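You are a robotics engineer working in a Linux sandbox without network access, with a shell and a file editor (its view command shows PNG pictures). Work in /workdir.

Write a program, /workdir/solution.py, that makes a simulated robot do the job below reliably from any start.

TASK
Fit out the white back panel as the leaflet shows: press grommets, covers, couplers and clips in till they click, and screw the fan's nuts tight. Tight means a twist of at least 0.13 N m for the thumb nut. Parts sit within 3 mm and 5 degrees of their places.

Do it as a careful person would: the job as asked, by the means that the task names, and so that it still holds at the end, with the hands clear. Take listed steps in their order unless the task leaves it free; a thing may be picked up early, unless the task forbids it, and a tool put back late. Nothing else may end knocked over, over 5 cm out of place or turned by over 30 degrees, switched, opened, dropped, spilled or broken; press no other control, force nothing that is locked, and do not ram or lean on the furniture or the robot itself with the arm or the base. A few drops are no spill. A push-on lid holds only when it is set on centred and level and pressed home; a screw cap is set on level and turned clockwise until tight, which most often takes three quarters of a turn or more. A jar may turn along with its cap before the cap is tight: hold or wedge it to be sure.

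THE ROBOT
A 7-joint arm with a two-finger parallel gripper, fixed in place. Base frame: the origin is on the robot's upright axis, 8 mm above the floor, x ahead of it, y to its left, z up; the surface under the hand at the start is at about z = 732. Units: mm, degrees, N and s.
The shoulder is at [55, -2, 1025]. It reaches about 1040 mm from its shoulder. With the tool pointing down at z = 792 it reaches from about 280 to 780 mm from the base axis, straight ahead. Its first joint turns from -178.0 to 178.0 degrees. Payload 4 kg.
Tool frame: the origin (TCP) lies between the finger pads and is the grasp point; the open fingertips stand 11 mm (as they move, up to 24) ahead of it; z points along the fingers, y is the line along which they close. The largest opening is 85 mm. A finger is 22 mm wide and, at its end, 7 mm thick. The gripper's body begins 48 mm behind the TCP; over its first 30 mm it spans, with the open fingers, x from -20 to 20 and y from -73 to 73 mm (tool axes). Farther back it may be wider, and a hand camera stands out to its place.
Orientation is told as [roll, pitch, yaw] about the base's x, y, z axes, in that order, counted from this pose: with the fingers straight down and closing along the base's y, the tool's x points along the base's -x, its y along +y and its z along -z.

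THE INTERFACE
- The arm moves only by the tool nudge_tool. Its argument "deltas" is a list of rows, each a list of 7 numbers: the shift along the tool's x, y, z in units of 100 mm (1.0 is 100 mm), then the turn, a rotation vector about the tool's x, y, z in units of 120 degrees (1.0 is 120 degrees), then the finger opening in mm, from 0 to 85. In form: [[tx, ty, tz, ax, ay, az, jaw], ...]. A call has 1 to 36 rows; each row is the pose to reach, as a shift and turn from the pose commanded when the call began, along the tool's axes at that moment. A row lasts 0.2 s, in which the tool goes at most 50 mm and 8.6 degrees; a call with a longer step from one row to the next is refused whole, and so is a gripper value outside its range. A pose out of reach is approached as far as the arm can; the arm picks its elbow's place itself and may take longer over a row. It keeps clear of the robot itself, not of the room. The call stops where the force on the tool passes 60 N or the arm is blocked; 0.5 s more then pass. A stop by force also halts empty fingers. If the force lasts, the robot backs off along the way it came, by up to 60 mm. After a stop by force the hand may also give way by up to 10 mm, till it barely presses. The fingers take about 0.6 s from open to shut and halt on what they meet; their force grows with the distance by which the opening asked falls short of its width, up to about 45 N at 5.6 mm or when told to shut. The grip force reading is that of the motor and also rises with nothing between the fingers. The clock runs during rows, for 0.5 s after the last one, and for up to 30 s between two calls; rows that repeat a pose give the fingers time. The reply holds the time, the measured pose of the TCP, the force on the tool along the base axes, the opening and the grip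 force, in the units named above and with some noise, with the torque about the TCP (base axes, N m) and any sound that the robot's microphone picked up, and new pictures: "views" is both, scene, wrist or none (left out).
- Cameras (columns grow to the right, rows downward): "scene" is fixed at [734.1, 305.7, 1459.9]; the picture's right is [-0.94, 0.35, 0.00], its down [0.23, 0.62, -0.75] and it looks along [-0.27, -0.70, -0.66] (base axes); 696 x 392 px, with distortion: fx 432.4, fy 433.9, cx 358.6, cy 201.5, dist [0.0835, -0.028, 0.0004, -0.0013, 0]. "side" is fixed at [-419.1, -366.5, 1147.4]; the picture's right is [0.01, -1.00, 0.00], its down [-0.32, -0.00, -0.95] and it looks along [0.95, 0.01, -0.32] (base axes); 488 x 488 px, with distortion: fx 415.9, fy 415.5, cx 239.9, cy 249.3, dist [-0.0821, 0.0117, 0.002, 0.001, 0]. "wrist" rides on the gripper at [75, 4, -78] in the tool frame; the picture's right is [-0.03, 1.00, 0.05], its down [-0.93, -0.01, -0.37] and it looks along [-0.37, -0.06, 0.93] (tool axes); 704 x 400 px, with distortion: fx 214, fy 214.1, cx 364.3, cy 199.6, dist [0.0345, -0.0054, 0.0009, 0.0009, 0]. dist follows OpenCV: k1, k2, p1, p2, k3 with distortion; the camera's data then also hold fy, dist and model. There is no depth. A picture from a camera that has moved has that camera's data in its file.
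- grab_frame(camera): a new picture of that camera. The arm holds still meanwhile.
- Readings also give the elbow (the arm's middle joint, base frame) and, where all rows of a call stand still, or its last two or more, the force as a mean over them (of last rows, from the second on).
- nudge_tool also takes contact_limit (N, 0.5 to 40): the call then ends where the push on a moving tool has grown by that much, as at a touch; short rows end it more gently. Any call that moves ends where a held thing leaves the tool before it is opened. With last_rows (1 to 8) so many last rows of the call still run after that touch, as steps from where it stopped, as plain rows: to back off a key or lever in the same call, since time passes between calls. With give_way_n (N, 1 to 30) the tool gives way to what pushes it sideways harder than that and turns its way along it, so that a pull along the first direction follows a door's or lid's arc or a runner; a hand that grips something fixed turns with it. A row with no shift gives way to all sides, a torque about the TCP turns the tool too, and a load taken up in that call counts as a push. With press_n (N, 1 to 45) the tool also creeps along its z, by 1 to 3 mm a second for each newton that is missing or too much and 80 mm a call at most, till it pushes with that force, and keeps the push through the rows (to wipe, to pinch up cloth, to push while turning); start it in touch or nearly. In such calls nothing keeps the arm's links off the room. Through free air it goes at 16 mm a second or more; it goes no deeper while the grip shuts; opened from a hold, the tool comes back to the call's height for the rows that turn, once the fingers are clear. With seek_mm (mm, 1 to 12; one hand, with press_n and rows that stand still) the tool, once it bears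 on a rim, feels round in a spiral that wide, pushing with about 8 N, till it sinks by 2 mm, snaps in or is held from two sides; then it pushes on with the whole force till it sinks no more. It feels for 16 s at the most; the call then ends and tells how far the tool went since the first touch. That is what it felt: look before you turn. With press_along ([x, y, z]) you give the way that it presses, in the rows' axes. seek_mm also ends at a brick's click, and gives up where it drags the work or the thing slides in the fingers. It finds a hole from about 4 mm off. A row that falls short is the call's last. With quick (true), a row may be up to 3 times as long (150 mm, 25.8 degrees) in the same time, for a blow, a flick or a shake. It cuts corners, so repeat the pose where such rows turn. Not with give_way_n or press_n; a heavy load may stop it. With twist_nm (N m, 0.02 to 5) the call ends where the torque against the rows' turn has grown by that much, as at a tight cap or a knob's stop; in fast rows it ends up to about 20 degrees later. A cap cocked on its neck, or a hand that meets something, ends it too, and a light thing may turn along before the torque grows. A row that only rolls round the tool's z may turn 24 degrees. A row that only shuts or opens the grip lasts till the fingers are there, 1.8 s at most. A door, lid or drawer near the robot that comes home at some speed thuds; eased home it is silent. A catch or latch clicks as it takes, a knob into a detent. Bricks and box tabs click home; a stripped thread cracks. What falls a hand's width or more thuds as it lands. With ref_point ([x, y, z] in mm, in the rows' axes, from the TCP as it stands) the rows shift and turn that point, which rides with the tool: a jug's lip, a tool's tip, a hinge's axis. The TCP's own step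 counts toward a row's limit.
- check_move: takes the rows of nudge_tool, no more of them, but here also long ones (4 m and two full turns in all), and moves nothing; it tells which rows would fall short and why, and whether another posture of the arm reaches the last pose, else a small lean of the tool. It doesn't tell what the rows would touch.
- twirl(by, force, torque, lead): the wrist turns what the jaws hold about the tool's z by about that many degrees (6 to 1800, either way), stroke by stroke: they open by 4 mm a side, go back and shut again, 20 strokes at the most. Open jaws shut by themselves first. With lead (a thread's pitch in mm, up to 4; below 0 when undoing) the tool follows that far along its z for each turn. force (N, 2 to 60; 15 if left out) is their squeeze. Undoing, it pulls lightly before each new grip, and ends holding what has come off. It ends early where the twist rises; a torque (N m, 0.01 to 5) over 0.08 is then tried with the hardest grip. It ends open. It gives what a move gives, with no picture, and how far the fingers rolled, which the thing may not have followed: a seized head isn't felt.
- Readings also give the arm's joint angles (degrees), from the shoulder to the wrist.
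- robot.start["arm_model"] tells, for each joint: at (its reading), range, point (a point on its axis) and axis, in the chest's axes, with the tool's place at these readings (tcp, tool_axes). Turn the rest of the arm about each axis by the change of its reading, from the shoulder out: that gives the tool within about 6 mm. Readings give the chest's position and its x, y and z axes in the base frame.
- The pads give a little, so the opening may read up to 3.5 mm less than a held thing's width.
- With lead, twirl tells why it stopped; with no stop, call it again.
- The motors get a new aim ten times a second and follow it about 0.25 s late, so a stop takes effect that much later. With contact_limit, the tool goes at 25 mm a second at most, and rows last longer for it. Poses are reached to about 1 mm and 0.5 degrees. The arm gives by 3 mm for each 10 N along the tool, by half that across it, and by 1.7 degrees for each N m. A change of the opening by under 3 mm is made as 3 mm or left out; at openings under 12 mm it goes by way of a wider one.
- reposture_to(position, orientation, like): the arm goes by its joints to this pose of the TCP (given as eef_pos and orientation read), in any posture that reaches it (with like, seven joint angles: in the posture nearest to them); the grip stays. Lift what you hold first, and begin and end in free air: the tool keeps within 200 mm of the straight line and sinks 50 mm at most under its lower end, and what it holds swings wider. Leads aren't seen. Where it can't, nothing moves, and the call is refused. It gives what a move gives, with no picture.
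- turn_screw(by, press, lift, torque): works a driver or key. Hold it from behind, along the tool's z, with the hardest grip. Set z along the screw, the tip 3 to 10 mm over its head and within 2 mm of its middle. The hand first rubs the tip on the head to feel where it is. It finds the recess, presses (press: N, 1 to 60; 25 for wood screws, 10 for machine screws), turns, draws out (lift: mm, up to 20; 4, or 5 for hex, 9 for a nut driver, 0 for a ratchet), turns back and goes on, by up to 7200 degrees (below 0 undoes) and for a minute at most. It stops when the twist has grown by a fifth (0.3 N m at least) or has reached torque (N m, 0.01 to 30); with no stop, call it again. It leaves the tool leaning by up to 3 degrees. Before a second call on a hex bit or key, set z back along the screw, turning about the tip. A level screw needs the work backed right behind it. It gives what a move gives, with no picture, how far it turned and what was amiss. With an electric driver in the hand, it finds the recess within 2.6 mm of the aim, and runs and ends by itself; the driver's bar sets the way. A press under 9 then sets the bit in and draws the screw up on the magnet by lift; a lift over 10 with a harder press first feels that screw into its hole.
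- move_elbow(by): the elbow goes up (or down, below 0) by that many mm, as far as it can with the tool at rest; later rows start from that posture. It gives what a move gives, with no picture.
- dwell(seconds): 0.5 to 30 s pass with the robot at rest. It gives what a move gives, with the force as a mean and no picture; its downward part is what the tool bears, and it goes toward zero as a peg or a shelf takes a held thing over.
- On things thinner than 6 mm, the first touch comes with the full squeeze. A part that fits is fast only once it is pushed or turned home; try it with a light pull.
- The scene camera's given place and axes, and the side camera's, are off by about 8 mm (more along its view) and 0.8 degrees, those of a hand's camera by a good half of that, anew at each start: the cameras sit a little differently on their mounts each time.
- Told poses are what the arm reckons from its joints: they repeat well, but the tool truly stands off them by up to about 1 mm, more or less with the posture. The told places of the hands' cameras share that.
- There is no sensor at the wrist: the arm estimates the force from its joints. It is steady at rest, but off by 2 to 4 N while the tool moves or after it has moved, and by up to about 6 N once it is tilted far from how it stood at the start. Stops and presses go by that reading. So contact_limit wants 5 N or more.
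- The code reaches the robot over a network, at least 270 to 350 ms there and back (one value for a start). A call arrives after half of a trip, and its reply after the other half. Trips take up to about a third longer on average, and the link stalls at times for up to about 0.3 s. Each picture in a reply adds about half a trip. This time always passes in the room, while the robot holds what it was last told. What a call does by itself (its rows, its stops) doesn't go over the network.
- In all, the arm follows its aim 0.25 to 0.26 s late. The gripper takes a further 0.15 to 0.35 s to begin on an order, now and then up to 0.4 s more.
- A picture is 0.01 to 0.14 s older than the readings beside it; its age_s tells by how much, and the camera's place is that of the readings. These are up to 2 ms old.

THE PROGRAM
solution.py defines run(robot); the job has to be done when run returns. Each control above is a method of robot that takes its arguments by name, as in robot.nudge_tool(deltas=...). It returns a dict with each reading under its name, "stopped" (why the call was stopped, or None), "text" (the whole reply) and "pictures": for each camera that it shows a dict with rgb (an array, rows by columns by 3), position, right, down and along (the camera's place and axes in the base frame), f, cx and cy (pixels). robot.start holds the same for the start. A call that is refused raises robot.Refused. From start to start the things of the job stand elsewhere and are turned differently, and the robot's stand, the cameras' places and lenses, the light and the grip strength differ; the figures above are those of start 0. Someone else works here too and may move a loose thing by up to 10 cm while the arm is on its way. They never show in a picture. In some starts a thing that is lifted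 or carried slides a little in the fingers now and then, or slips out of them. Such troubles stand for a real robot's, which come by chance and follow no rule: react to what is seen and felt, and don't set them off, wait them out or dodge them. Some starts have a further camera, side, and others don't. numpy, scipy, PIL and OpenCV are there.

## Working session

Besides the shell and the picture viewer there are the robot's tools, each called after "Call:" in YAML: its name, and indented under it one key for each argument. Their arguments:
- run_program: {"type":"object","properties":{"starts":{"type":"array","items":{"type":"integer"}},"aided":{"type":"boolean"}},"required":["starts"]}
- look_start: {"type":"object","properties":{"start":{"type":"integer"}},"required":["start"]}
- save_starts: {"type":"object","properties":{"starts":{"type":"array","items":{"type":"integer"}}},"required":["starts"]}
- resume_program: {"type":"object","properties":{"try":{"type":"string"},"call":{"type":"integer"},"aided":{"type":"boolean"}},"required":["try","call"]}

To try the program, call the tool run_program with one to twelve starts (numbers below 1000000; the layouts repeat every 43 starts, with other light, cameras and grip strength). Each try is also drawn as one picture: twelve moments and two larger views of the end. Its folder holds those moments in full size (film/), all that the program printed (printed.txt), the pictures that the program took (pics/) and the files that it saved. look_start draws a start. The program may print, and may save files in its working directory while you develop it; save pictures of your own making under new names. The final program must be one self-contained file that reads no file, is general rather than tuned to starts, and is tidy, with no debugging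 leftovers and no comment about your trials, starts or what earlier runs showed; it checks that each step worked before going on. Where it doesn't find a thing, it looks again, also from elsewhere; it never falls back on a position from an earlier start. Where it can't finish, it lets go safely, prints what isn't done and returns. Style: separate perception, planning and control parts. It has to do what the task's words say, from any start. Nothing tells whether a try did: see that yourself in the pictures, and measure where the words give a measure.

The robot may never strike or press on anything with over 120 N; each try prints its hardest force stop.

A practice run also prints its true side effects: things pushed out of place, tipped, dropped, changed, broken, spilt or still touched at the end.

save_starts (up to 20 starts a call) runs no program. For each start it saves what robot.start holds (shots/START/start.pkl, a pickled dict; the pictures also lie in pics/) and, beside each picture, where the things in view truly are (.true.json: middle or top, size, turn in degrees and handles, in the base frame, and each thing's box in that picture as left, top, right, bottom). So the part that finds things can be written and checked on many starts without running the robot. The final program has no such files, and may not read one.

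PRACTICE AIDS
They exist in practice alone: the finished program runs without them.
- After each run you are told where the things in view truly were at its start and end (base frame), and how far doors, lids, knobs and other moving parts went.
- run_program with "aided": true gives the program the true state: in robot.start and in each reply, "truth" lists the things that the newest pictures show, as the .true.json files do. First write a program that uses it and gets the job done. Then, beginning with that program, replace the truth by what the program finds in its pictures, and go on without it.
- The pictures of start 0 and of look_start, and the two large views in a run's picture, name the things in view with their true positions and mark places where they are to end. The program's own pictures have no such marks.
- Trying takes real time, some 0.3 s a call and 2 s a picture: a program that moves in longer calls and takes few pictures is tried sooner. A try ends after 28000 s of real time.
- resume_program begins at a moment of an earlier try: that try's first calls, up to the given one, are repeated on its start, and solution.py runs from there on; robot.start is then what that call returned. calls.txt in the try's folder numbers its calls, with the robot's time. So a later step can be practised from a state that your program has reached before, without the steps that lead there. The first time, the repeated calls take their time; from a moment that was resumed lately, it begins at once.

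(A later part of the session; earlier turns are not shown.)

```bash
cd /workdir; sed -n 1490,1940p solution.py
```

```text
HUNTING_SPOTS = tuple(product((-320, -110, 110, 320), (110, -20, -160)))


class Surveyor:
    def __init__(self, arm):
        self.arm = arm
        self.scene = self.plan = None
        self.references = []

    def face(self, heading, lean=0.0):
        """From whatever posture the arm has, bring it into an easy one that looks out in about that direction."""
        for swing in (0, -20, 20, -40, 40):
            try:
                return self.arm.reposture(outlook(heading + swing, lean))
            except Setback as setback:
                print(setback)

    def panel_sightings(self):
        """Rough poses of the panel: first from the pictures at the start, then from looking round."""
        arm = self.arm
        views = [View(picture) for picture in arm.robot.start["pictures"].values()]
        for heading in (-45, -90, 0, 45, 90, None):
            fits = [search_panel(view, (200, -100), 700, SEARCH_HEIGHT) for view in views]
            yield from (flat(*T[:3, 3], yaw_of(T)) for T, share in sorted(fits, key=lambda fit: -fit[1]) if share > 0.3)
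            if heading is not None:
                self.face(heading, lean=18)
                views = [arm.look(), View(arm.call("grab_frame", camera="scene")["pictures"]["scene"])]

    def measure_panel(self, panel):
        """Look at the panel from several sides. Returns whether that gave its pose and the camera's seat."""
        arm = self.arm

        def over(y, z, yaw, lean):
            return pose(apply(panel, (0, y, z)), attitude(yaw_of(panel) + 270 + yaw, lean))

        arm.move(over(-30, 275, -90, 0), over(-30, 170, -90, 0))
        views = [arm.look()]
        T, share = search_panel(views[0], panel[:2, 3], 60, panel[2, 3])
        if share < 0.5:
            return False
        panel, sighted = flat(*T[:3, 3], yaw_of(T)), []
        for stance in PANEL_STANCES:
            arm.move(over(*stance))
            views.append(arm.look())
            T, share = fit_panel(views[-1], panel, (20, 14, 9, 5, 3, 2, 1.5))
            if share > 0.7:
                sighted.append((views[-1], T))
        if len(sighted) < 4:
            return False
        seat, T, misfit = calibrate(*zip(*sighted))
        if misfit > 0.6:
            return False
        for view in views:
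            view.pose = view.told @ seat
        arm.seat, self.references = seat, views
        self.scene = Scene(flat(*T[:3, 3], yaw_of(T)))
        self.plan = Planner(self.scene, inverse(arm.pose) @ views[-1].pose)
        return True

    def survey(self):
        """Find the panel, the leaflet and the parts on the trays."""
        self.face(bearing(self.arm.pose[:3, 3]))
        if not any(self.measure_panel(panel) for panel in self.panel_sightings()):
            raise Setback("the panel can't be found")
        scene = self.scene
        foot = find_leaflet(self.references, scene)
        if foot is not None:
            scene.leaflet = scene.leaflet_at(*foot)
        tray_views = [[view for y in (25, -60) for view in self.examine(apply(tray, (0, y, 0)), 175, [(12, 0)])]
                      for tray in scene.trays]
        find_on_trays(scene, tray_views)
        self.references += [view for views in tray_views for view in views]
        for view in self.references:
            view.screens += [(STUDS, scene.panel), *scene.others()]

    def approach(self, goal, part=None, hold=None):
        """Go toward the goal by a clear way. Returns whether the arm got there."""
        arm = self.arm
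        way = self.plan.way(arm.pose, goal, arm.gap if hold else max(arm.gap, arm.jaw), part, hold)
        if not arm.move(*way, step=15 if hold else 35):
            raise Setback(arm.reply["stopped"])
        return arm.is_at(goal)

    def travel(self, goal, part=None, hold=None):
        if not self.approach(goal, part, hold):
            self.plan.unreached.append(goal)
            raise Setback("the arm fell short")

    def examine(self, point, distance, looks=LOOKS):
        """Pictures of a point from several sides."""
        views = []
        for look in looks:
            tool = self.plan.vantage(point, distance, *look)
            if tool is not None:
                self.arm.straighten(self.plan.perch)
                self.arm.jaw = 85.0
                self.approach(tool)
                views.append(self.arm.look())
        return views

    def review(self, views, around):
        """Check the loose parts near a point against these views; those that aren't there count as lost.
        Returns whether all of them are there."""
        unchanged = True
        for part in self.scene.parts:
            if not (part.done or part.steady or part.pose is None) and norm(part.pose[:3, 3] - around) < 120:
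                shape, screens = part.kind.shape, self.scene.solids(part)
                if sum(edges_in_view(view, shape, part.pose, screens) for view in views) > 35 * len(views):
                    share = fit_shape(views, shape, part.pose, upright_give(part.kind), screens)[1]
                    if share < GONE:
                        part.lose(part.pose)
                        unchanged = False
        return unchanged

    def confirm(self, part):
        """Take a close look at a part where it is thought to be; it counts as lost if it isn't there."""
        around, shape = part.pose[:3, 3], part.kind.shape
        views = self.examine(around, 145, LOOKS[1:])
        T, share = fit_shape(views, shape, part.pose, upright_give(part.kind), self.scene.solids(part))
        if share > LIKELY:
            part.pose = T
        else:
            part.lose(part.pose)
        self.review(views, around)

    def hunt(self, part):
        """Look for a lost part, from where it was last known outward, and closer at whatever may be it;
        then once more without the references, which may show it already.
        Returns the first sure sighting, else the best fair one, as its pose (or None) and the views of it."""
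        scene = self.scene
        places = [apply(scene.panel, (*spot, 0))[:2] for spot in HUNTING_SPOTS]
        if part.lead is not None:
            places = sorted([part.lead[:2, 3], *places], key=lambda place: norm(place - part.lead[:2, 3]))
        best = (FAIR_MERIT, None, [])
        for references, place in product((self.references, []), places):
            spot = np.r_[place, scene.heights(place[None], scene.boards) + 8]
            for distance, enough in CLOSING_IN:
                views = self.examine(spot, distance)
                if len(views) < 2:
                    break
                merit, T = search(views, references, scene, part, spot)
                if merit < FAINT_MERIT:
                    break
                aim, spot = spot, apply(T, part.kind.shape.middle)
                if norm(spot - aim) < 45:
                    if merit > enough:
                        return T, views
                    best = max(best, (merit, T, views), key=lambda sighting: sighting[0])
        return best[1:]

    def find(self, part):
        T, views = self.hunt(part)
        part.missed = T is None
        if T is not None:
            part.pose = nearest_alike(part.kind, T, self.scene.goal(part) if part.lead is None else part.lead)
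            part.steady = part.lead is not None and norm((part.pose - part.lead)[:3, 3]) < 3
            if part.slot is None:
                part.slot = part.pose
                for view in self.references:
                    view.screens.append((part.kind.shape, part.pose))
            self.review(views, part.pose[:3, 3])

    def locate(self, part):
        """Make sure of where this part is, and of where any lost ones are, since they may be in the way."""
        if part.pose is not None:
            self.confirm(part)
        for lost in (part, *self.scene.parts):
            if lost.pose is None and not lost.missed:
                self.find(lost)
        if part.pose is None:
            raise Setback("it can't be found")


# ======================================================================================
# Control 3: fitting the parts
# ======================================================================================

TRIES = 9
SNAP_ZONE = 2.8
SEATED = 1.4
PRESS_FORCES = (20, 32, 45)
HARDEST_PRESS = 53.0
NUT_BORE = 6.4
NUT_PITCH = 0.7
NUT_TORQUE = 0.22


class Fitter(Surveyor):
    def __init__(self, arm):
        super().__init__(arm)
        self.hold = None
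        self.snaps = 0

    # ---- taking and releasing ----

    def straddle(self, part, hold, at):
        """Bring the open fingers down on both sides of a part. Returns its pose as seen on the way."""
        arm, shape = self.arm, part.kind.shape
        arm.jaw = hold.width + PLAY
        tips = apply(hold.tool(at), fingers(round(arm.jaw)).hull)[:, 2].min()
        above = apply(at, shape.hull)[:, 2].max() - tips + 2.5
        self.travel(backed_off(hold.tool(at), above + 10))
        view = arm.look()
        if not self.review([view], at[:3, 3]):
            raise Setback("something has been moved")
        seen, share = fit_shape([view], shape, at, (1, 1, 0.3, 0, 0, 0), self.scene.solids(part))
        if share > SURE and tilt_of(at) < 10:
            at = seen
        tool = hold.tool(at)
        arm.trim(backed_off(tool, above), 0.5)
        if arm.touch(tool, 8) and arm.pose[2, 3] - tool[2, 3] > 2:
            raise Setback("the fingers met something")
        return at

    def pick(self, part, hold):
        arm = self.arm
        at = self.straddle(part, hold, part.pose)
        arm.grip(0)
        if arm.gap < 4:
            part.misgrips.append(apply(at, part.kind.shape.middle))
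            raise Setback("the fingers shut on nothing")
        if abs(arm.gap - hold.width) > 2.5 and not hold.rough:
            raise Setback("the fingers did not shut on it squarely")
        x, _, z = (inverse(arm.pose) @ at)[:3, 3]
        self.hold = Hold(pose((x, hold.in_tool[1, 3], z), hold.in_tool[:3, :3]), arm.gap, rough=hold.rough)
        arm.move(backed_off(arm.pose, max(part.kind.peg, part.entry * self.scene.entered(part, at)) + 3), step=3, rest=0)
        self.check_hold()
        self.snaps = arm.snaps

    def check_hold(self):
        if self.arm.gap < (3 if self.hold.rough else self.hold.width - 3):
            raise Setback("it left the fingers")

    def let_go(self, part):
        arm = self.arm
        arm.ease()
        part.pose, self.hold = arm.pose @ self.hold.in_tool, None
        arm.grip(arm.gap + PLAY)
        tips = apply(arm.pose, fingers(round(arm.gap)).hull)[:, 2].min()
        arm.move(backed_off(arm.pose, max(apply(part.pose, part.kind.shape.hull)[:, 2].max() - tips, 0) + 8), step=5)

    def set_down(self, part, put):
        """Put the part down by touch: at put, or straight below the hand if that is None."""
        if put is not None:
            self.travel(raised(self.hold.tool(put), 22 if self.hold.rough else 10), part, self.hold)
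        self.arm.touch(raised(self.arm.pose, -80), 6)
        self.let_go(part)
        part.lose(part.pose)

    # ---- putting a part in ----

    def line_up(self, part, put):
        """Over the part's place, look at how it sits in the fingers and at the panel.
        Returns its goal as it is seen from there."""
        arm, kind = self.arm, part.kind
        for _ in range(3):
            self.travel(raised(self.hold.tool(put), part.entry + 8), part, self.hold)
            self.check_hold()
            view, before = arm.look(), self.hold.in_tool
            in_tool, share = find_in_hand(view, kind, arm.pose, before)
            if share < SURE - 0.13:
                raise Setback("it has turned in the fingers")
            tipped = norm(turn_of(inverse(before) @ in_tool)) > 3
            self.hold = Hold(pose(in_tool[:3, 3], (in_tool if tipped else before)[:3, :3]), self.hold.width)
            if self.plan.stance_cost(raised(self.hold.tool(put), 3), self.hold.width, self.scene.obstacles(part)) == np.inf:
                raise Setback("it can't be put in as it is held")
            if not tipped:
                break
        screens = [*self.scene.others(part), (kind.shape, arm.pose @ self.hold.in_tool)]
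        panel, share = fit_panel(view, self.scene.panel, (4, 2, 1.5), (3, 3, 1, 0.2, 0.2, 1), screens)
        seen = panel @ inverse(self.scene.panel) @ put
        if share < 0.5:
            raise Setback("the panel is not seen where it was")
        return flat(*seen[:3, 3], yaw_of(seen))

    def lower(self, part, tool):
        """Lower the part into its hole or over its studs, feeling round where it catches.
        tool is the pose at which it would be seated. Returns how far over that it comes to rest."""
        arm = self.arm
        rest = SNAP_ZONE if part.kind.peg else part.entry - NUT_BORE + 1.2 if part.kind.name == "nut" else SEATED
        arm.move(raised(tool, part.entry + 6.5), rest=0)
        arm.trim(raised(tool, part.entry + 2.5))
        for _ in range(3):
            self.check_hold()
            arm.touch(raised(tool, -1))
            caught = arm.pose[2, 3] - tool[2, 3]
            self.check_hold()
            if caught < rest:
                break
            arm.press(9, rows=3, seek_mm=2.5)
            arm.ease()
            if not rest < arm.pose[2, 3] - tool[2, 3] < caught - 1.5:
                break
            tool = pose((*(arm.pose[:2, 3] - tool[:2, 3]), 0)) @ tool
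        self.check_hold()
        return arm.pose[2, 3] - tool[2, 3]

    def insert(self, part, put):
        """Bring the held part into its place and let go of it. Returns that place as it was seen."""
        for _ in range(3):
            seen = self.line_up(part, put)
            height = self.lower(part, self.hold.tool(seen))
            if height < min(part.entry - 3.5, 7) or self.arm.snaps > self.snaps:
                self.let_go(part)
                part.pose = raised(seen, min(max(height, 0), part.entry - 3.5))
                return seen
            self.arm.move(raised(self.arm.pose, part.entry + 8 - height), step=4)
        raise Setback("it does not go in")

    # ---- fastening ----

    def rest_on(self, part, put, limit):
        """Set the fingertips on a part in its place, and feel that it stands no more than limit over its seat."""
        arm = self.arm
        tool, arm.jaw = self.plan.press_stance(part, put)
        if tool is None:
            raise Setback("the fingertips can't be set on it")
        self.travel(raised(tool, 14))
        arm.touch(raised(tool, -4))
        if arm.pose[2, 3] - tool[2, 3] > limit:
            arm.press(10)
            arm.ease()
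        if arm.pose[2, 3] - tool[2, 3] > limit:
            raise Setback("it is stuck above its seat")
        if arm.pose[2, 3] - tool[2, 3] < -3:
            raise Setback("it is not in its place")

    def press_home(self, part, put):
        """Press a part down with the fingertips: one with a peg until it clicks, another until it lies flat."""
        arm = self.arm
        self.rest_on(part, put, SNAP_ZONE if part.kind.peg else SEATED)
        if part.kind.peg:
            for force in PRESS_FORCES:
                if arm.snaps == self.snaps:
                    arm.press(force, rows=10)
            if arm.snaps == self.snaps:
                arm.bear_down(HARDEST_PRESS)
            arm.ease()
            if arm.snaps == self.snaps:
                raise Setback("it does not click")
        arm.move(raised(arm.pose, 12), step=5)

    def tighten(self, part, put):
        """Turn a nut down its stud until it is tight, and feel that it has come down on the guard."""
        arm = self.arm
        hold, at = self.plan.twirl_stance(part, raised(put, np.clip(part.pose[2, 3] - put[2, 3], 0, 4)))
        if at is None:
            raise Setback("the fingers can't get round it")
        at = self.straddle(part, hold, at)
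        arm.grip(0)
        if abs(arm.gap - hold.width) > 2.5:
            raise Setback("the fingers did not shut on it")
        arm.press(5, rows=5)
        part.threaded = True
        middle = (*arm.pose[:2, 3], hold.tool(put)[2, 3] + 1)
        for _ in range(5):
            ending = arm.twirl(by=1800, force=15, torque=NUT_TORQUE, lead=NUT_PITCH)
            arm.unwind(middle)
            if ending:
                break
        arm.move(raised(arm.pose, 22), step=5)
        if "torque asked for" not in ending:
            raise Setback("it does not get tight")
        arm.straighten(self.plan.perch)
        self.rest_on(part, put, SEATED + 0.4)
        arm.move(raised(arm.pose, 12), step=5)

    # ---- the whole job ----

    def still_holding(self):
        """Give the fingers time to come to rest, and tell whether the part is still between them."""
        self.arm.grip(self.arm.jaw)
        return self.hold is not None and self.arm.gap > 3

    def recover(self, part):
        """After a setback: put down what is still held, free the hand and count the part as lost."""
        arm = self.arm
        if self.still_holding():
            self.hold.rough = True
            try:
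                self.set_down(part, self.plan.aside(part, self.hold, (arm.pose @ self.hold.in_tool)[:3, :3]))
            except Setback:
                if self.still_holding():
                    self.set_down(part, None)
        if self.hold is not None:
            part.pose, self.hold = arm.pose @ self.hold.in_tool, None
        elif arm.jaw == 0 and arm.gap > 3:
            arm.grip(arm.gap + PLAY)
        if part.pose is not None:
            part.lose(part.pose)
        arm.move(backed_off(arm.pose, 45), step=8)

    def fit(self, part):
        """Bring a part into its place and fasten it, beginning anew from wherever a setback leaves it."""
        redo = part.missed = False
        for _ in range(TRIES):
            try:
                self.locate(part)
                put = self.scene.goal(part) @ nearest_alike(part.kind, np.eye(4), inverse(self.scene.goal(part)) @ part.pose)
                if redo or not self.scene.entered(part, part.pose):
                    redo = False
                    move = self.plan.transfer(part)
                    if move is None:
                        raise Setback("no hold on it can be reached")
                    self.arm.straighten(self.plan.perch)
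                    self.pick(part, move.hold)
                    if not move.final:
                        self.set_down(part, move.put)
                        continue
                    put = self.insert(part, move.put)
                if part.kind.name == "nut":
                    self.tighten(part, put)
                else:
                    redo = True
                    self.press_home(part, put)
                part.pose, part.done = put, True
                return
            except Setback as setback:
                print(f"{part.name}: {setback}")
                if part.missed:
                    return
                self.recover(part)

    def work(self):
        self.survey()
        for part in self.scene.parts:
            if all(other.done for other in self.scene.parts if other.name == part.base):
                self.fit(part)

    def leave(self):
        """Open the hand and take it well clear."""
        arm = self.arm
        if arm.gap > 3:
            arm.grip(arm.gap + PLAY)
        if self.plan is not None:
            arm.move(raised(arm.pose, max(0.0, self.plan.perch[2, 3] - 80 - arm.pose[2, 3])), step=20)
        arm.grip(85)


def run(robot):
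    fitter = Fitter(Arm(robot))
    try:
        fitter.work()
    except Setback as setback:
        print(f"Stopping: {setback}")
    fitter.leave()
    done = [part.name for part in fitter.scene.parts if part.done] if fitter.scene else []
    left = [name for name, *_ in STEPS if name not in done]
    print("Not done: " + ", ".join(left) if left else "All parts are fitted.")
```

```bash
cd /workdir; cp solution.py dev/final_v1.py; df -h /workdir | tail -1
```

```text
/dev/vda        252G  8.2G   73G  11% /
```

Call:
run_program:
  starts: [603,607,611,615,619,623,627,631,635,639,643,647]

```text
start 603: the program ran to its end; ended at 1291 s after 415 calls; force stops 0; side effects: none; picture: runs/021_start603/film.png
truly, at the start (base frame, mm): cooling fan middle [401.0, -430.0, 756.0], turned -122.0 degrees; fan guard middle [349.0, -481.0, 753.0], turned 58.0 degrees; large grommet middle [705.0, 52.0, 747.0], turned -122.0 degrees; small grommet middle [659.0, -21.0, 747.0], turned -122.0 degrees; large grommet cover middle [633.0, 97.0, 750.0], turned -122.0 degrees; small grommet cover middle [587.0, 25.0, 750.0], turned -122.0 degrees; aerial coupler middle [580.0, 145.0, 751.0], turned -122.0 degrees; network coupler middle [551.0, 98.0, 748.0], turned -122.0 degrees; video coupler middle [521.0, 51.0, 748.0], turned -122.0 degrees; cable clip middle [277.0, -338.0, 751.0], turned -122.0 degrees; cable clip middle [247.0, -384.0, 751.0], turned -122.0 degrees; cable clip middle [218.0, -431.0, 751.0], turned -122.0 degrees; thumb nut middle [366.0, -387.0, 755.0], turned -61.0 degrees; thumb nut middle [273.0, -456.0, 755.0], turned -13.0 degrees; back panel middle [479.0, -194.0, 771.0], turned -122.0 degrees
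truly, at the end (base frame, mm): cooling fan middle [455.0, -279.0, 768.0], turned -122.0 degrees; fan guard middle [455.0, -278.0, 780.0], turned 58.0 degrees; large grommet middle [557.0, -124.0, 759.0], turned -137.0 degrees; small grommet middle [514.0, -192.0, 759.0], turned -136.0 degrees; large grommet cover middle [557.0, -124.0, 770.0], turned -152.0 degrees; small grommet cover middle [514.0, -192.0, 770.0], turned -136.0 degrees; aerial coupler middle [505.0, -74.0, 763.0], turned -138.0 degrees; network coupler middle [478.0, -116.0, 760.0], turned -122.0 degrees; video coupler middle [449.0, -160.0, 760.0], turned -122.0 degrees; cable clip middle [373.0, -274.0, 763.0], turned -122.0 degrees; cable clip middle [397.0, -236.0, 763.0], turned -122.0 degrees; cable clip middle [421.0, -198.0, 763.0], turned -123.0 degrees; thumb nut middle [461.0, -306.0, 791.0], turned -75.0 degrees; thumb nut middle [449.0, -251.0, 791.0], turned 1.0 degrees; back panel middle [479.0, -194.0, 771.0], turned -122.0 degrees; leaflet middle [765.0, -243.0, 865.0], turned -128.0 degrees
All parts are fitted.

start 607: the program ran to its end; ended at 1277 s after 414 calls; force stops 0; side effects: none; picture: runs/021_start607/film.png
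truly, at the start (base frame, mm): cooling fan middle [232.0, -615.0, 760.0], turned -141.0 degrees; fan guard middle [162.0, -671.0, 757.0], turned -124.0 degrees; large grommet middle [655.0, -221.0, 751.0], turned -137.0 degrees; small grommet middle [592.0, -280.0, 751.0], turned -137.0 degrees; large grommet cover middle [597.0, -159.0, 754.0], turned -137.0 degrees; small grommet cover middle [534.0, -218.0, 754.0], turned -137.0 degrees; aerial coupler middle [558.0, -100.0, 755.0], turned -137.0 degrees; network coupler middle [518.0, -137.0, 752.0], turned -137.0 degrees; video coupler middle [477.0, -175.0, 752.0], turned -137.0 degrees; cable clip middle [140.0, -488.0, 755.0], turned -137.0 degrees; cable clip middle [100.0, -525.0, 755.0], turned -137.0 degrees; cable clip middle [60.0, -563.0, 755.0], turned -137.0 degrees; thumb nut middle [174.0, -568.0, 759.0], turned 75.0 degrees; thumb nut middle [108.0, -574.0, 759.0], turned 33.0 degrees; drawer side middle [5.0, -744.0, 771.0], turned -137.0 degrees; edge pull middle [-162.0, -691.0, 759.0], turned -137.0 degrees
truly, at the end (base frame, mm): cooling fan middle [328.0, -477.0, 772.0], turned -137.0 degrees; fan guard middle [328.0, -477.0, 784.0], turned -137.0 degrees; large grommet middle [466.0, -353.0, 763.0], turned -167.0 degrees; small grommet middle [407.0, -408.0, 763.0], turned -152.0 degrees; large grommet cover middle [466.0, -353.0, 774.0], turned -167.0 degrees; small grommet cover middle [407.0, -408.0, 774.0], turned -151.0 degrees; aerial coupler middle [429.0, -291.0, 767.0], turned -153.0 degrees; network coupler middle [392.0, -325.0, 764.0], turned -137.0 degrees; video coupler middle [353.0, -361.0, 764.0], turned -137.0 degrees; cable clip middle [283.0, -421.0, 767.0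], turned -138.0 degrees; cable clip middle [316.0, -390.0, 767.0], turned -137.0 degrees; cable clip middle [250.0, -451.0, 767.0], turned -137.0 degrees; thumb nut middle [327.0, -505.0, 795.0], turned 80.0 degrees; thumb nut middle [329.0, -449.0, 794.0], turned 20.0 degrees; back panel middle [374.0, -401.0, 775.0], turned -137.0 degrees; leaflet middle [445.0, -673.0, 869.0], turned -132.0 degrees
All parts are fitted.

start 611: the program ran to its end; ended at 1445 s after 468 calls; force stops 0; side effects: none; picture: runs/021_start611/film.png
truly, at the start (base frame, mm): cooling fan middle [231.0, -740.0, 754.0], turned -152.0 degrees; fan guard middle [166.0, -801.0, 751.0], turned -142.0 degrees; large grommet middle [673.0, -364.0, 745.0], turned -140.0 degrees; small grommet middle [607.0, -419.0, 745.0], turned -140.0 degrees; large grommet cover middle [618.0, -299.0, 748.0], turned -140.0 degrees; small grommet cover middle [552.0, -354.0, 748.0], turned -140.0 degrees; aerial coupler middle [582.0, -237.0, 749.0], turned -140.0 degrees; network coupler middle [540.0, -273.0, 747.0], turned -140.0 degrees; video coupler middle [497.0, -309.0, 747.0], turned -140.0 degrees; cable clip middle [146.0, -604.0, 750.0], turned -140.0 degrees; cable clip middle [104.0, -639.0, 750.0], turned -140.0 degrees; cable clip middle [62.0, -674.0, 750.0], turned -140.0 degrees; thumb nut middle [170.0, -711.0, 753.0], turned 141.0 degrees; thumb nut middle [128.0, -694.0, 753.0], turned -26.0 degrees; back panel middle [383.0, -529.0, 770.0], turned -140.0 degrees
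truly, at the end (base frame, mm): cooling fan middle [334.0, -602.0, 766.0], turned -140.0 degrees; fan guard middle [334.0, -602.0, 778.0], turned -139.0 degrees; large grommet middle [477.0, -485.0, 757.0], turned -155.0 degrees; small grommet middle [416.0, -537.0, 757.0], turned 176.0 degrees; large grommet cover middle [477.0, -485.0, 768.0], turned -155.0 degrees; small grommet cover middle [416.0, -537.0, 768.0], turned -154.0 degrees; aerial coupler middle [443.0, -421.0, 761.0], turned -171.0 degrees; network coupler middle [405.0, -454.0, 759.0], turned -140.0 degrees; video coupler middle [364.0, -488.0, 759.0], turned -140.0 degrees; cable clip middle [291.0, -544.0, 762.0], turned -140.0 degrees; cable clip middle [326.0, -515.0, 762.0], turned -140.0 degrees; cable clip middle [257.0, -573.0, 762.0], turned -140.0 degrees; thumb nut middle [332.0, -630.0, 789.0], turned 133.0 degrees; thumb nut middle [336.0, -574.0, 789.0], turned -18.0 degrees; leaflet middle [467.0, -724.0, 863.0], turned -140.0 degrees; back panel middle [383.0, -528.0, 770.0], turned -140.0 degrees
clip 3: stopped in row 6: the held thing left the tool; the commanded pose is now the measured one
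All parts are fitted.

start 615: the program ran to its end; ended at 1342 s after 423 calls; force stops 0; side effects: none; picture: runs/021_start615/film.png
truly, at the start (base frame, mm): cooling fan middle [220.0, -663.0, 767.0], turned -134.0 degrees; fan guard middle [177.0, -740.0, 764.0], turned -131.0 degrees; large grommet middle [652.0, -275.0, 759.0], turned -136.0 degrees; small grommet middle [590.0, -335.0, 759.0], turned -136.0 degrees; large grommet cover middle [593.0, -214.0, 762.0], turned -136.0 degrees; small grommet cover middle [531.0, -274.0, 762.0], turned -136.0 degrees; aerial coupler middle [554.0, -155.0, 763.0], turned -136.0 degrees; network coupler middle [514.0, -193.0, 760.0], turned -136.0 degrees; video coupler middle [474.0, -232.0, 760.0], turned -136.0 degrees; cable clip middle [143.0, -550.0, 763.0], turned -136.0 degrees; cable clip middle [103.0, -589.0, 763.0], turned -136.0 degrees; cable clip middle [64.0, -627.0, 763.0], turned -136.0 degrees; thumb nut middle [164.0, -613.0, 766.0], turned -159.0 degrees; thumb nut middle [126.0, -656.0, 766.0], turned 25.0 degrees
truly, at the end (base frame, mm): cooling fan middle [331.0, -536.0, 779.0], turned -136.0 degrees; fan guard middle [331.0, -536.0, 791.0], turned -136.0 degrees; large grommet middle [466.0, -410.0, 771.0], turned -152.0 degrees; small grommet middle [408.0, -466.0, 771.0], turned -152.0 degrees; large grommet cover middle [466.0, -410.0, 782.0], turned -166.0 degrees; small grommet cover middle [408.0, -466.0, 782.0], turned -151.0 degrees; aerial coupler middle [428.0, -349.0, 775.0], turned -166.0 degrees; network coupler middle [392.0, -383.0, 772.0], turned -136.0 degrees; video coupler middle [353.0, -420.0, 772.0], turned -136.0 degrees;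 cable clip middle [252.0, -512.0, 775.0], turned -136.0 degrees; cable clip middle [317.0, -449.0, 775.0], turned -136.0 degrees; cable clip middle [284.0, -481.0, 775.0], turned -136.0 degrees; thumb nut middle [330.0, -564.0, 802.0], turned -157.0 degrees; thumb nut middle [331.0, -508.0, 802.0], turned 23.0 degrees; back panel middle [374.0, -459.0, 783.0], turned -136.0 degrees; leaflet middle [501.0, -723.0, 877.0], turned -148.0 degrees
All parts are fitted.

start 619: the program ran to its end; ended at 1298 s after 420 calls; force stops 0; side effects: none; picture: runs/021_start619/film.png
truly, at the start (base frame, mm): cooling fan middle [359.0, -548.0, 760.0], turned -134.0 degrees; fan guard middle [327.0, -480.0, 757.0], turned 129.0 degrees; large grommet middle [774.0, -159.0, 751.0], turned -136.0 degrees; small grommet middle [712.0, -218.0, 751.0], turned -136.0 degrees; large grommet cover middle [715.0, -98.0, 754.0], turned -136.0 degrees; small grommet cover middle [653.0, -157.0, 754.0], turned -136.0 degrees; aerial coupler middle [675.0, -39.0, 755.0], turned -136.0 degrees; network coupler middle [635.0, -77.0, 752.0], turned -136.0 degrees; video coupler middle [595.0, -116.0, 752.0], turned -136.0 degrees; cable clip middle [265.0, -435.0, 755.0], turned -136.0 degrees; cable clip middle [226.0, -474.0, 755.0], turned -136.0 degrees; cable clip middle [186.0, -512.0, 755.0], turned -136.0 degrees; thumb nut middle [291.0, -567.0, 759.0], turned -7.0 degrees; thumb nut middle [263.0, -512.0, 759.0], turned 56.0 degrees; back panel middle [497.0, -344.0, 775.0], turned -136.0 degrees
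truly, at the end (base frame, mm): cooling fan middle [453.0, -421.0, 772.0], turned -136.0 degrees; fan guard middle [453.0, -421.0, 784.0], turned 134.0 degrees; large grommet middle [588.0, -295.0, 763.0], turned -152.0 degrees; small grommet middle [530.0, -350.0, 763.0], turned -167.0 degrees; large grommet cover middle [588.0, -295.0, 774.0], turned -151.0 degrees; small grommet cover middle [530.0, -350.0, 774.0], turned -151.0 degrees; aerial coupler middle [549.0, -233.0, 767.0], turned -166.0 degrees; network coupler middle [513.0, -268.0, 764.0], turned -136.0 degrees; video coupler middle [475.0, -304.0, 764.0], turned -136.0 degrees; cable clip middle [406.0, -365.0, 767.0], turned -136.0 degrees; cable clip middle [439.0, -334.0, 767.0], turned -137.0 degrees; cable clip middle [374.0, -397.0, 767.0], turned -136.0 degrees; thumb nut middle [452.0, -449.0, 795.0], turned -4.0 degrees; thumb nut middle [453.0, -392.0, 795.0], turned 63.0 degrees; back panel middle [496.0, -344.0, 775.0], turned -136.0 degrees; leaflet middle [620.0, -592.0, 869.0], turned -126.0 degrees
All parts are fitted.

start 623: the program ran to its end; ended at 1269 s after 409 calls; force stops 0; side effects: none; picture: runs/021_start623/film.png
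truly, at the start (base frame, mm): cooling fan middle [403.0, -577.0, 771.0], turned -130.0 degrees; fan guard middle [326.0, -613.0, 768.0], turned 57.0 degrees; large grommet middle [759.0, -127.0, 762.0], turned -130.0 degrees; small grommet middle [704.0, -193.0, 762.0], turned -130.0 degrees; large grommet cover middle [694.0, -73.0, 765.0], turned -130.0 degrees; small grommet cover middle [639.0, -139.0, 765.0], turned -130.0 degrees; aerial coupler middle [648.0, -18.0, 766.0], turned -130.0 degrees; network coupler middle [613.0, -61.0, 764.0], turned -130.0 degrees; video coupler middle [577.0, -104.0, 764.0], turned -130.0 degrees; cable clip middle [283.0, -456.0, 767.0], turned -130.0 degrees; cable clip middle [248.0, -499.0, 767.0], turned -130.0 degrees; cable clip middle [213.0, -541.0, 767.0], turned -130.0 degrees; thumb nut middle [319.0, -532.0, 770.0], turned -20.0 degrees; thumb nut middle [364.0, -518.0, 770.0], turned 131.0 degrees
truly, at the end (base frame, mm): cooling fan middle [468.0, -422.0, 783.0], turned -130.0 degrees; fan guard middle [468.0, -422.0, 795.0], turned 50.0 degrees; large grommet middle [589.0, -282.0, 774.0], turned -145.0 degrees; small grommet middle [537.0, -343.0, 774.0], turned -159.0 degrees; large grommet cover middle [589.0, -282.0, 785.0], turned -145.0 degrees; small grommet cover middle [537.0, -343.0, 785.0], turned -161.0 degrees; aerial coupler middle [544.0, -225.0, 778.0], turned -160.0 degrees; network coupler middle [512.0, -263.0, 776.0], turned -130.0 degrees; video coupler middle [478.0, -304.0, 776.0], turned -130.0 degrees; cable clip middle [387.0, -406.0, 779.0], turned -130.0 degrees; cable clip middle [444.0, -337.0, 779.0], turned -130.0 degrees; cable clip middle [415.0, -372.0, 779.0],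 turned -130.0 degrees; thumb nut middle [470.0, -450.0, 806.0], turned -25.0 degrees; thumb nut middle [465.0, -394.0, 806.0], turned 127.0 degrees; back panel middle [503.0, -341.0, 787.0], turned -130.0 degrees; leaflet middle [692.0, -558.0, 880.0], turned -120.0 degrees
All parts are fitted.

start 627: the program ran to its end; ended at 1329 s after 409 calls; force stops 0; side effects: none; picture: runs/021_start627/film.png
truly, at the start (base frame, mm): cooling fan middle [197.0, -693.0, 767.0], turned -145.0 degrees; fan guard middle [127.0, -727.0, 764.0], turned -86.0 degrees; large grommet middle [695.0, -417.0, 758.0], turned -150.0 degrees; small grommet middle [621.0, -460.0, 758.0], turned -150.0 degrees; large grommet cover middle [652.0, -344.0, 761.0], turned -150.0 degrees; small grommet cover middle [578.0, -387.0, 761.0], turned -150.0 degrees; aerial coupler middle [627.0, -277.0, 762.0], turned -150.0 degrees; network coupler middle [580.0, -305.0, 759.0], turned -150.0 degrees; video coupler middle [531.0, -333.0, 759.0], turned -150.0 degrees; cable clip middle [135.0, -564.0, 762.0], turned -150.0 degrees; cable clip middle [87.0, -592.0, 762.0], turned -150.0 degrees; cable clip middle [40.0, -620.0, 762.0], turned -150.0 degrees; thumb nut middle [164.0, -636.0, 766.0], turned 65.0 degrees; thumb nut middle [85.0, -674.0, 766.0], turned -98.0 degrees; back panel middle [381.0, -530.0, 782.0], turned -150.0 degrees
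truly, at the end (base frame, mm): cooling fan middle [319.0, -595.0, 779.0], turned -150.0 degrees; fan guard middle [319.0, -594.0, 791.0], turned -60.0 degrees; large grommet middle [481.0, -504.0, 770.0], turned -165.0 degrees; small grommet middle [412.0, -545.0, 770.0], turned -164.0 degrees; large grommet cover middle [481.0, -504.0, 781.0], turned -164.0 degrees; small grommet cover middle [412.0, -545.0, 781.0], turned -180.0 degrees; aerial coupler middle [459.0, -435.0, 774.0], turned -168.0 degrees; network coupler middle [415.0, -461.0, 771.0], turned -150.0 degrees; video coupler middle [370.0, -487.0, 771.0], turned -150.0 degrees; cable clip middle [288.0, -530.0, 774.0], turned -150.0 degrees; cable clip middle [327.0, -507.0, 774.0], turned -150.0 degrees; cable clip middle [249.0, -553.0, 774.0], turned -150.0 degrees; thumb nut middle [327.0, -567.0, 801.0], turned 52.0 degrees; thumb nut middle [313.0, -622.0, 802.0], turned -112.0 degrees; back panel middle [381.0, -530.0, 782.0], turned -150.0 degrees; leaflet middle [550.0, -721.0, 876.0], turned -154.0 degrees
All parts are fitted.

start 631: the program ran to its end; ended at 1245 s after 404 calls; force stops 0; side effects: none; picture: runs/021_start631/film.png
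truly, at the start (base frame, mm): cooling fan middle [119.0, -611.0, 769.0], turned -153.0 degrees; fan guard middle [61.0, -642.0, 766.0], turned -61.0 degrees; large grommet middle [591.0, -287.0, 760.0], turned -146.0 degrees; small grommet middle [519.0, -335.0, 760.0], turned -146.0 degrees; large grommet cover middle [543.0, -217.0, 763.0], turned -146.0 degrees; small grommet cover middle [472.0, -265.0, 763.0], turned -146.0 degrees; aerial coupler middle [514.0, -152.0, 764.0], turned -146.0 degrees; network coupler middle [468.0, -183.0, 762.0], turned -146.0 degrees; video coupler middle [422.0, -214.0, 762.0], turned -146.0 degrees; cable clip middle [41.0, -471.0, 765.0], turned -146.0 degrees; cable clip middle [-4.0, -501.0, 765.0], turned -146.0 degrees; cable clip middle [-50.0, -532.0, 765.0], turned -146.0 degrees; thumb nut middle [89.0, -558.0, 768.0], turned 117.0 degrees; thumb nut middle [4.0, -604.0, 768.0], turned -96.0 degrees; back panel middle [285.0, -421.0, 785.0], turned -146.0 degrees; drawer side middle [-133.0, -702.0, 781.0], turned -146.0 degrees
truly, at the end (base frame, mm): cooling fan middle [229.0, -489.0, 781.0], turned -146.0 degrees; fan guard middle [229.0, -489.0, 793.0], turned -56.0 degrees; large grommet middle [384.0, -388.0, 772.0], turned -177.0 degrees; small grommet middle [318.0, -433.0, 772.0], turned -161.0 degrees; large grommet cover middle [384.0, -388.0, 783.0], turned -176.0 degrees; small grommet cover middle [318.0, -433.0, 783.0], turned -176.0 degrees; aerial coupler middle [357.0, -321.0, 776.0], turned -177.0 degrees; network coupler middle [315.0, -349.0, 774.0], turned -146.0 degrees; video coupler middle [271.0, -378.0, 774.0], turned -146.0 degrees; cable clip middle [155.0, -451.0, 777.0],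 turned -146.0 degrees; cable clip middle [230.0, -401.0, 777.0], turned -146.0 degrees; cable clip middle [193.0, -426.0, 777.0], turned -146.0 degrees; thumb nut middle [223.0, -517.0, 804.0], turned 118.0 degrees; thumb nut middle [234.0, -461.0, 804.0], turned -86.0 degrees; back panel middle [285.0, -421.0, 785.0], turned -146.0 degrees; leaflet middle [515.0, -599.0, 878.0], turned -147.0 degrees
All parts are fitted.

start 635: the program ran to its end; ended at 1336 s after 418 calls; force stops 0; side effects: none; picture: runs/021_start635/film.png
truly, at the start (base frame, mm): cooling fan middle [169.0, -553.0, 765.0], turned -145.0 degrees; fan guard middle [106.0, -597.0, 762.0], turned -53.0 degrees; large grommet middle [667.0, -247.0, 757.0], turned -146.0 degrees; small grommet middle [595.0, -295.0, 757.0], turned -146.0 degrees; large grommet cover middle [619.0, -177.0, 760.0], turned -146.0 degrees; small grommet cover middle [548.0, -224.0, 760.0], turned -146.0 degrees; aerial coupler middle [590.0, -112.0, 761.0], turned -146.0 degrees; network coupler middle [545.0, -142.0, 758.0], turned -146.0 degrees; video coupler middle [498.0, -173.0, 758.0], turned -146.0 degrees; cable clip middle [117.0, -429.0, 761.0], turned -146.0 degrees; cable clip middle [71.0, -459.0, 761.0], turned -146.0 degrees; cable clip middle [25.0, -490.0, 761.0], turned -146.0 degrees; thumb nut middle [148.0, -479.0, 764.0], turned -131.0 degrees; thumb nut middle [97.0, -487.0, 764.0], turned 135.0 degrees; drawer side middle [-58.0, -660.0, 777.0], turned -146.0 degrees
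truly, at the end (base frame, mm): cooling fan middle [303.0, -447.0, 777.0], turned -146.0 degrees; fan guard middle [304.0, -447.0, 789.0], turned -56.0 degrees; large grommet middle [459.0, -347.0, 769.0], turned -160.0 degrees; small grommet middle [393.0, -391.0, 769.0], turned -176.0 degrees; large grommet cover middle [459.0, -347.0, 780.0], turned -177.0 degrees; small grommet cover middle [393.0, -391.0, 780.0], turned -177.0 degrees; aerial coupler middle [433.0, -280.0, 773.0], turned -176.0 degrees; network coupler middle [391.0, -307.0, 770.0], turned -146.0 degrees; video coupler middle [347.0, -337.0, 770.0], turned -146.0 degrees; cable clip middle [268.0, -385.0, 773.0], turned -146.0 degrees; cable clip middle [306.0, -360.0, 773.0], turned -146.0 degrees; cable clip middle [231.0, -409.0, 773.0], turned -146.0 degrees; thumb nut middle [309.0, -419.0, 800.0], turned -136.0 degrees; thumb nut middle [298.0, -475.0, 800.0], turned 140.0 degrees; back panel middle [361.0, -379.0, 781.0], turned -146.0 degrees; leaflet middle [490.0, -584.0, 875.0], turned -158.0 degrees
All parts are fitted.

start 639: the program ran to its end; ended at 1291 s after 409 calls; force stops 0; side effects: none; picture: runs/021_start639/film.png
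truly, at the start (base frame, mm): cooling fan middle [510.0, -542.0, 759.0], turned -115.0 degrees; fan guard middle [482.0, -620.0, 756.0], turned -134.0 degrees; large grommet middle [821.0, -50.0, 750.0], turned -122.0 degrees; small grommet middle [776.0, -123.0, 750.0], turned -122.0 degrees; large grommet cover middle [749.0, -5.0, 753.0], turned -122.0 degrees; small grommet cover middle [704.0, -78.0, 753.0], turned -122.0 degrees; aerial coupler middle [696.0, 42.0, 754.0], turned -122.0 degrees; network coupler middle [667.0, -5.0, 751.0], turned -122.0 degrees; video coupler middle [637.0, -53.0, 751.0], turned -122.0 degrees; cable clip middle [396.0, -443.0, 754.0], turned -122.0 degrees; cable clip middle [367.0, -490.0, 754.0], turned -122.0 degrees; cable clip middle [338.0, -537.0, 754.0], turned -122.0 degrees; thumb nut middle [451.0, -473.0, 758.0], turned -158.0 degrees; thumb nut middle [416.0, -521.0, 758.0], turned 80.0 degrees
truly, at the end (base frame, mm): cooling fan middle [574.0, -383.0, 771.0], turned -122.0 degrees; fan guard middle [575.0, -383.0, 783.0], turned -122.0 degrees; large grommet middle [674.0, -228.0, 762.0], turned -125.0 degrees; small grommet middle [632.0, -295.0, 762.0], turned -137.0 degrees; large grommet cover middle [674.0, -228.0, 773.0], turned -137.0 degrees; small grommet cover middle [632.0, -295.0, 773.0], turned -152.0 degrees; aerial coupler middle [622.0, -177.0, 766.0], turned -137.0 degrees; network coupler middle [595.0, -220.0, 763.0], turned -122.0 degrees; video coupler middle [567.0, -265.0, 763.0], turned -122.0 degrees; cable clip middle [515.0, -341.0, 766.0], turned -122.0 degrees; cable clip middle [539.0, -303.0, 766.0], turned -122.0 degrees; cable clip middle [492.0, -379.0, 766.0], turned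 -122.0 degrees; thumb nut middle [567.0, -356.0, 794.0], turned -159.0 degrees; thumb nut middle [580.0, -411.0, 794.0], turned 85.0 degrees; back panel middle [598.0, -298.0, 774.0], turned -122.0 degrees; leaflet middle [852.0, -352.0, 868.0], turned -115.0 degrees
All parts are fitted.

start 643: the program ran to its end; ended at 1265 s after 411 calls; force stops 0; side effects: none; picture: runs/021_start643/film.png
truly, at the start (base frame, mm): cooling fan middle [290.0, -593.0, 762.0], turned -136.0 degrees; fan guard middle [244.0, -645.0, 759.0], turned -131.0 degrees; large grommet middle [652.0, -156.0, 754.0], turned -130.0 degrees; small grommet middle [597.0, -222.0, 754.0], turned -130.0 degrees; large grommet cover middle [587.0, -102.0, 757.0], turned -130.0 degrees; small grommet cover middle [532.0, -167.0, 757.0], turned -130.0 degrees; aerial coupler middle [542.0, -47.0, 758.0], turned -130.0 degrees; network coupler middle [506.0, -90.0, 755.0], turned -130.0 degrees; video coupler middle [470.0, -132.0, 755.0], turned -130.0 degrees; cable clip middle [175.0, -484.0, 758.0], turned -130.0 degrees; cable clip middle [139.0, -526.0, 758.0], turned -130.0 degrees; cable clip middle [104.0, -568.0, 758.0], turned -130.0 degrees; thumb nut middle [236.0, -565.0, 761.0], turned 119.0 degrees; thumb nut middle [163.0, -582.0, 761.0], turned 91.0 degrees; back panel middle [395.0, -369.0, 778.0], turned -130.0 degrees
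truly, at the end (base frame, mm): cooling fan middle [360.0, -449.0, 774.0], turned -130.0 degrees; fan guard middle [360.0, -450.0, 786.0], turned -130.0 degrees; large grommet middle [481.0, -310.0, 766.0], turned -160.0 degrees; small grommet middle [430.0, -371.0, 766.0], turned -145.0 degrees; large grommet cover middle [481.0, -310.0, 777.0], turned -160.0 degrees; small grommet cover middle [430.0, -371.0, 777.0], turned -142.0 degrees; aerial coupler middle [436.0, -253.0, 770.0], turned -160.0 degrees; network coupler middle [404.0, -291.0, 767.0], turned -129.0 degrees; video coupler middle [370.0, -332.0, 767.0], turned -130.0 degrees; cable clip middle [279.0, -434.0, 770.0], turned -130.0 degrees; cable clip middle [337.0, -365.0, 770.0], turned -130.0 degrees; cable clip middle [308.0, -400.0, 770.0], turned -130.0 degrees; thumb nut middle [363.0, -478.0, 797.0], turned 116.0 degrees; thumb nut middle [358.0, -421.0, 797.0], turned 95.0 degrees; back panel middle [395.0, -368.0, 778.0], turned -130.0 degrees; leaflet middle [677.0, -485.0, 872.0], turned -128.0 degrees
All parts are fitted.

start 647: the program ran to its end; ended at 1653 s after 513 calls; force stops 0; side effects: none; picture: runs/021_start647/film.png
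truly, at the start (base frame, mm): cooling fan middle [261.0, -627.0, 770.0], turned -131.0 degrees; fan guard middle [143.0, -588.0, 767.0], turned -56.0 degrees; large grommet middle [714.0, -260.0, 761.0], turned -142.0 degrees; small grommet middle [647.0, -313.0, 761.0], turned -142.0 degrees; large grommet cover middle [662.0, -193.0, 764.0], turned -142.0 degrees; small grommet cover middle [594.0, -246.0, 764.0], turned -142.0 degrees; aerial coupler middle [629.0, -131.0, 765.0], turned -142.0 degrees; network coupler middle [585.0, -165.0, 763.0], turned -142.0 degrees; video coupler middle [541.0, -199.0, 763.0], turned -142.0 degrees; cable clip middle [179.0, -481.0, 766.0], turned -142.0 degrees; cable clip middle [136.0, -515.0, 766.0], turned -142.0 degrees; cable clip middle [92.0, -549.0, 766.0], turned -142.0 degrees; thumb nut middle [178.0, -540.0, 769.0], turned 44.0 degrees; thumb nut middle [259.0, -543.0, 769.0], turned 17.0 degrees; back panel middle [419.0, -415.0, 786.0], turned -142.0 degrees
truly, at the end (base frame, mm): cooling fan middle [368.0, -487.0, 782.0], turned -142.0 degrees; fan guard middle [367.0, -487.0, 794.0], turned -52.0 degrees; large grommet middle [515.0, -375.0, 773.0], turned -157.0 degrees; small grommet middle [452.0, -425.0, 773.0], turned -172.0 degrees; large grommet cover middle [515.0, -375.0, 785.0], turned -157.0 degrees; small grommet cover middle [452.0, -425.0, 785.0], turned -173.0 degrees; aerial coupler middle [483.0, -310.0, 777.0], turned -157.0 degrees; network coupler middle [444.0, -341.0, 775.0], turned -142.0 degrees; video coupler middle [402.0, -373.0, 775.0], turned -142.0 degrees; cable clip middle [327.0, -427.0, 778.0], turned -142.0 degrees; cable clip middle [362.0, -399.0, 778.0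], turned -142.0 degrees; cable clip middle [291.0, -454.0, 778.0], turned -142.0 degrees; thumb nut middle [364.0, -515.0, 805.0], turned 51.0 degrees; thumb nut middle [371.0, -459.0, 805.0], turned 12.0 degrees; back panel middle [419.0, -415.0, 786.0], turned -142.0 degrees; leaflet middle [542.0, -684.0, 880.0], turned -131.0 degrees
clip 3: stopped in row 5: the held thing left the tool; the commanded pose is now the measured one
clip 3: it can't be put in as it is held
All parts are fitted.
```

```bash
cd /workdir; ls runs/021_start647; ls runs/021_start647/film; ls runs/021_start647/pics | tail -5; cat runs/021_start647/printed.txt; tail -30 runs/021_start647/calls.txt | cut -c1-200
```

```text
calls.txt
film
film.png
pics
printed.txt
solution.py
00_0s.png
01_51s.png
02_121s.png
03_174s.png
04_248s.png
05_347s.png
06_544s.png
07_759s.png
08_996s.png
09_1168s.png
10_1398s.png
11_1653s.png
531_wrist.png
540_wrist.json
540_wrist.png
552_wrist.json
552_wrist.png
clip 3: stopped in row 5: the held thing left the tool; the commanded pose is now the measured one
clip 3: it can't be put in as it is held
All parts are fitted.
484 1422.6 s nudge_tool
485 1423.0 s grab_frame
486 1424.5 s nudge_tool
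487 1426.3 s nudge_tool
488 1428.2 s nudge_tool
489 1430.2 s nudge_tool
490 1432.1 s nudge_tool
491 1434.1 s nudge_tool
492 1436.7 s nudge_tool
493 1439.3 s nudge_tool
494 1441.2 s nudge_tool
495 1443.0 s nudge_tool
496 1445.0 s nudge_tool
497 1445.4 s grab_frame
498 1447.5 s nudge_tool
499 1450.0 s nudge_tool
500 1451.9 s nudge_tool
501 1453.8 s nudge_tool
502 1516.0 s twirl
503 1522.2 s nudge_tool
504 1583.7 s twirl
505 1589.8 s nudge_tool
506 1631.0 s twirl
507 1637.2 s nudge_tool
508 1639.5 s nudge_tool
509 1642.4 s nudge_tool
510 1646.0 s nudge_tool
511 1647.8 s nudge_tool
512 1650.2 s nudge_tool
513 1652.5 s nudge_tool
```

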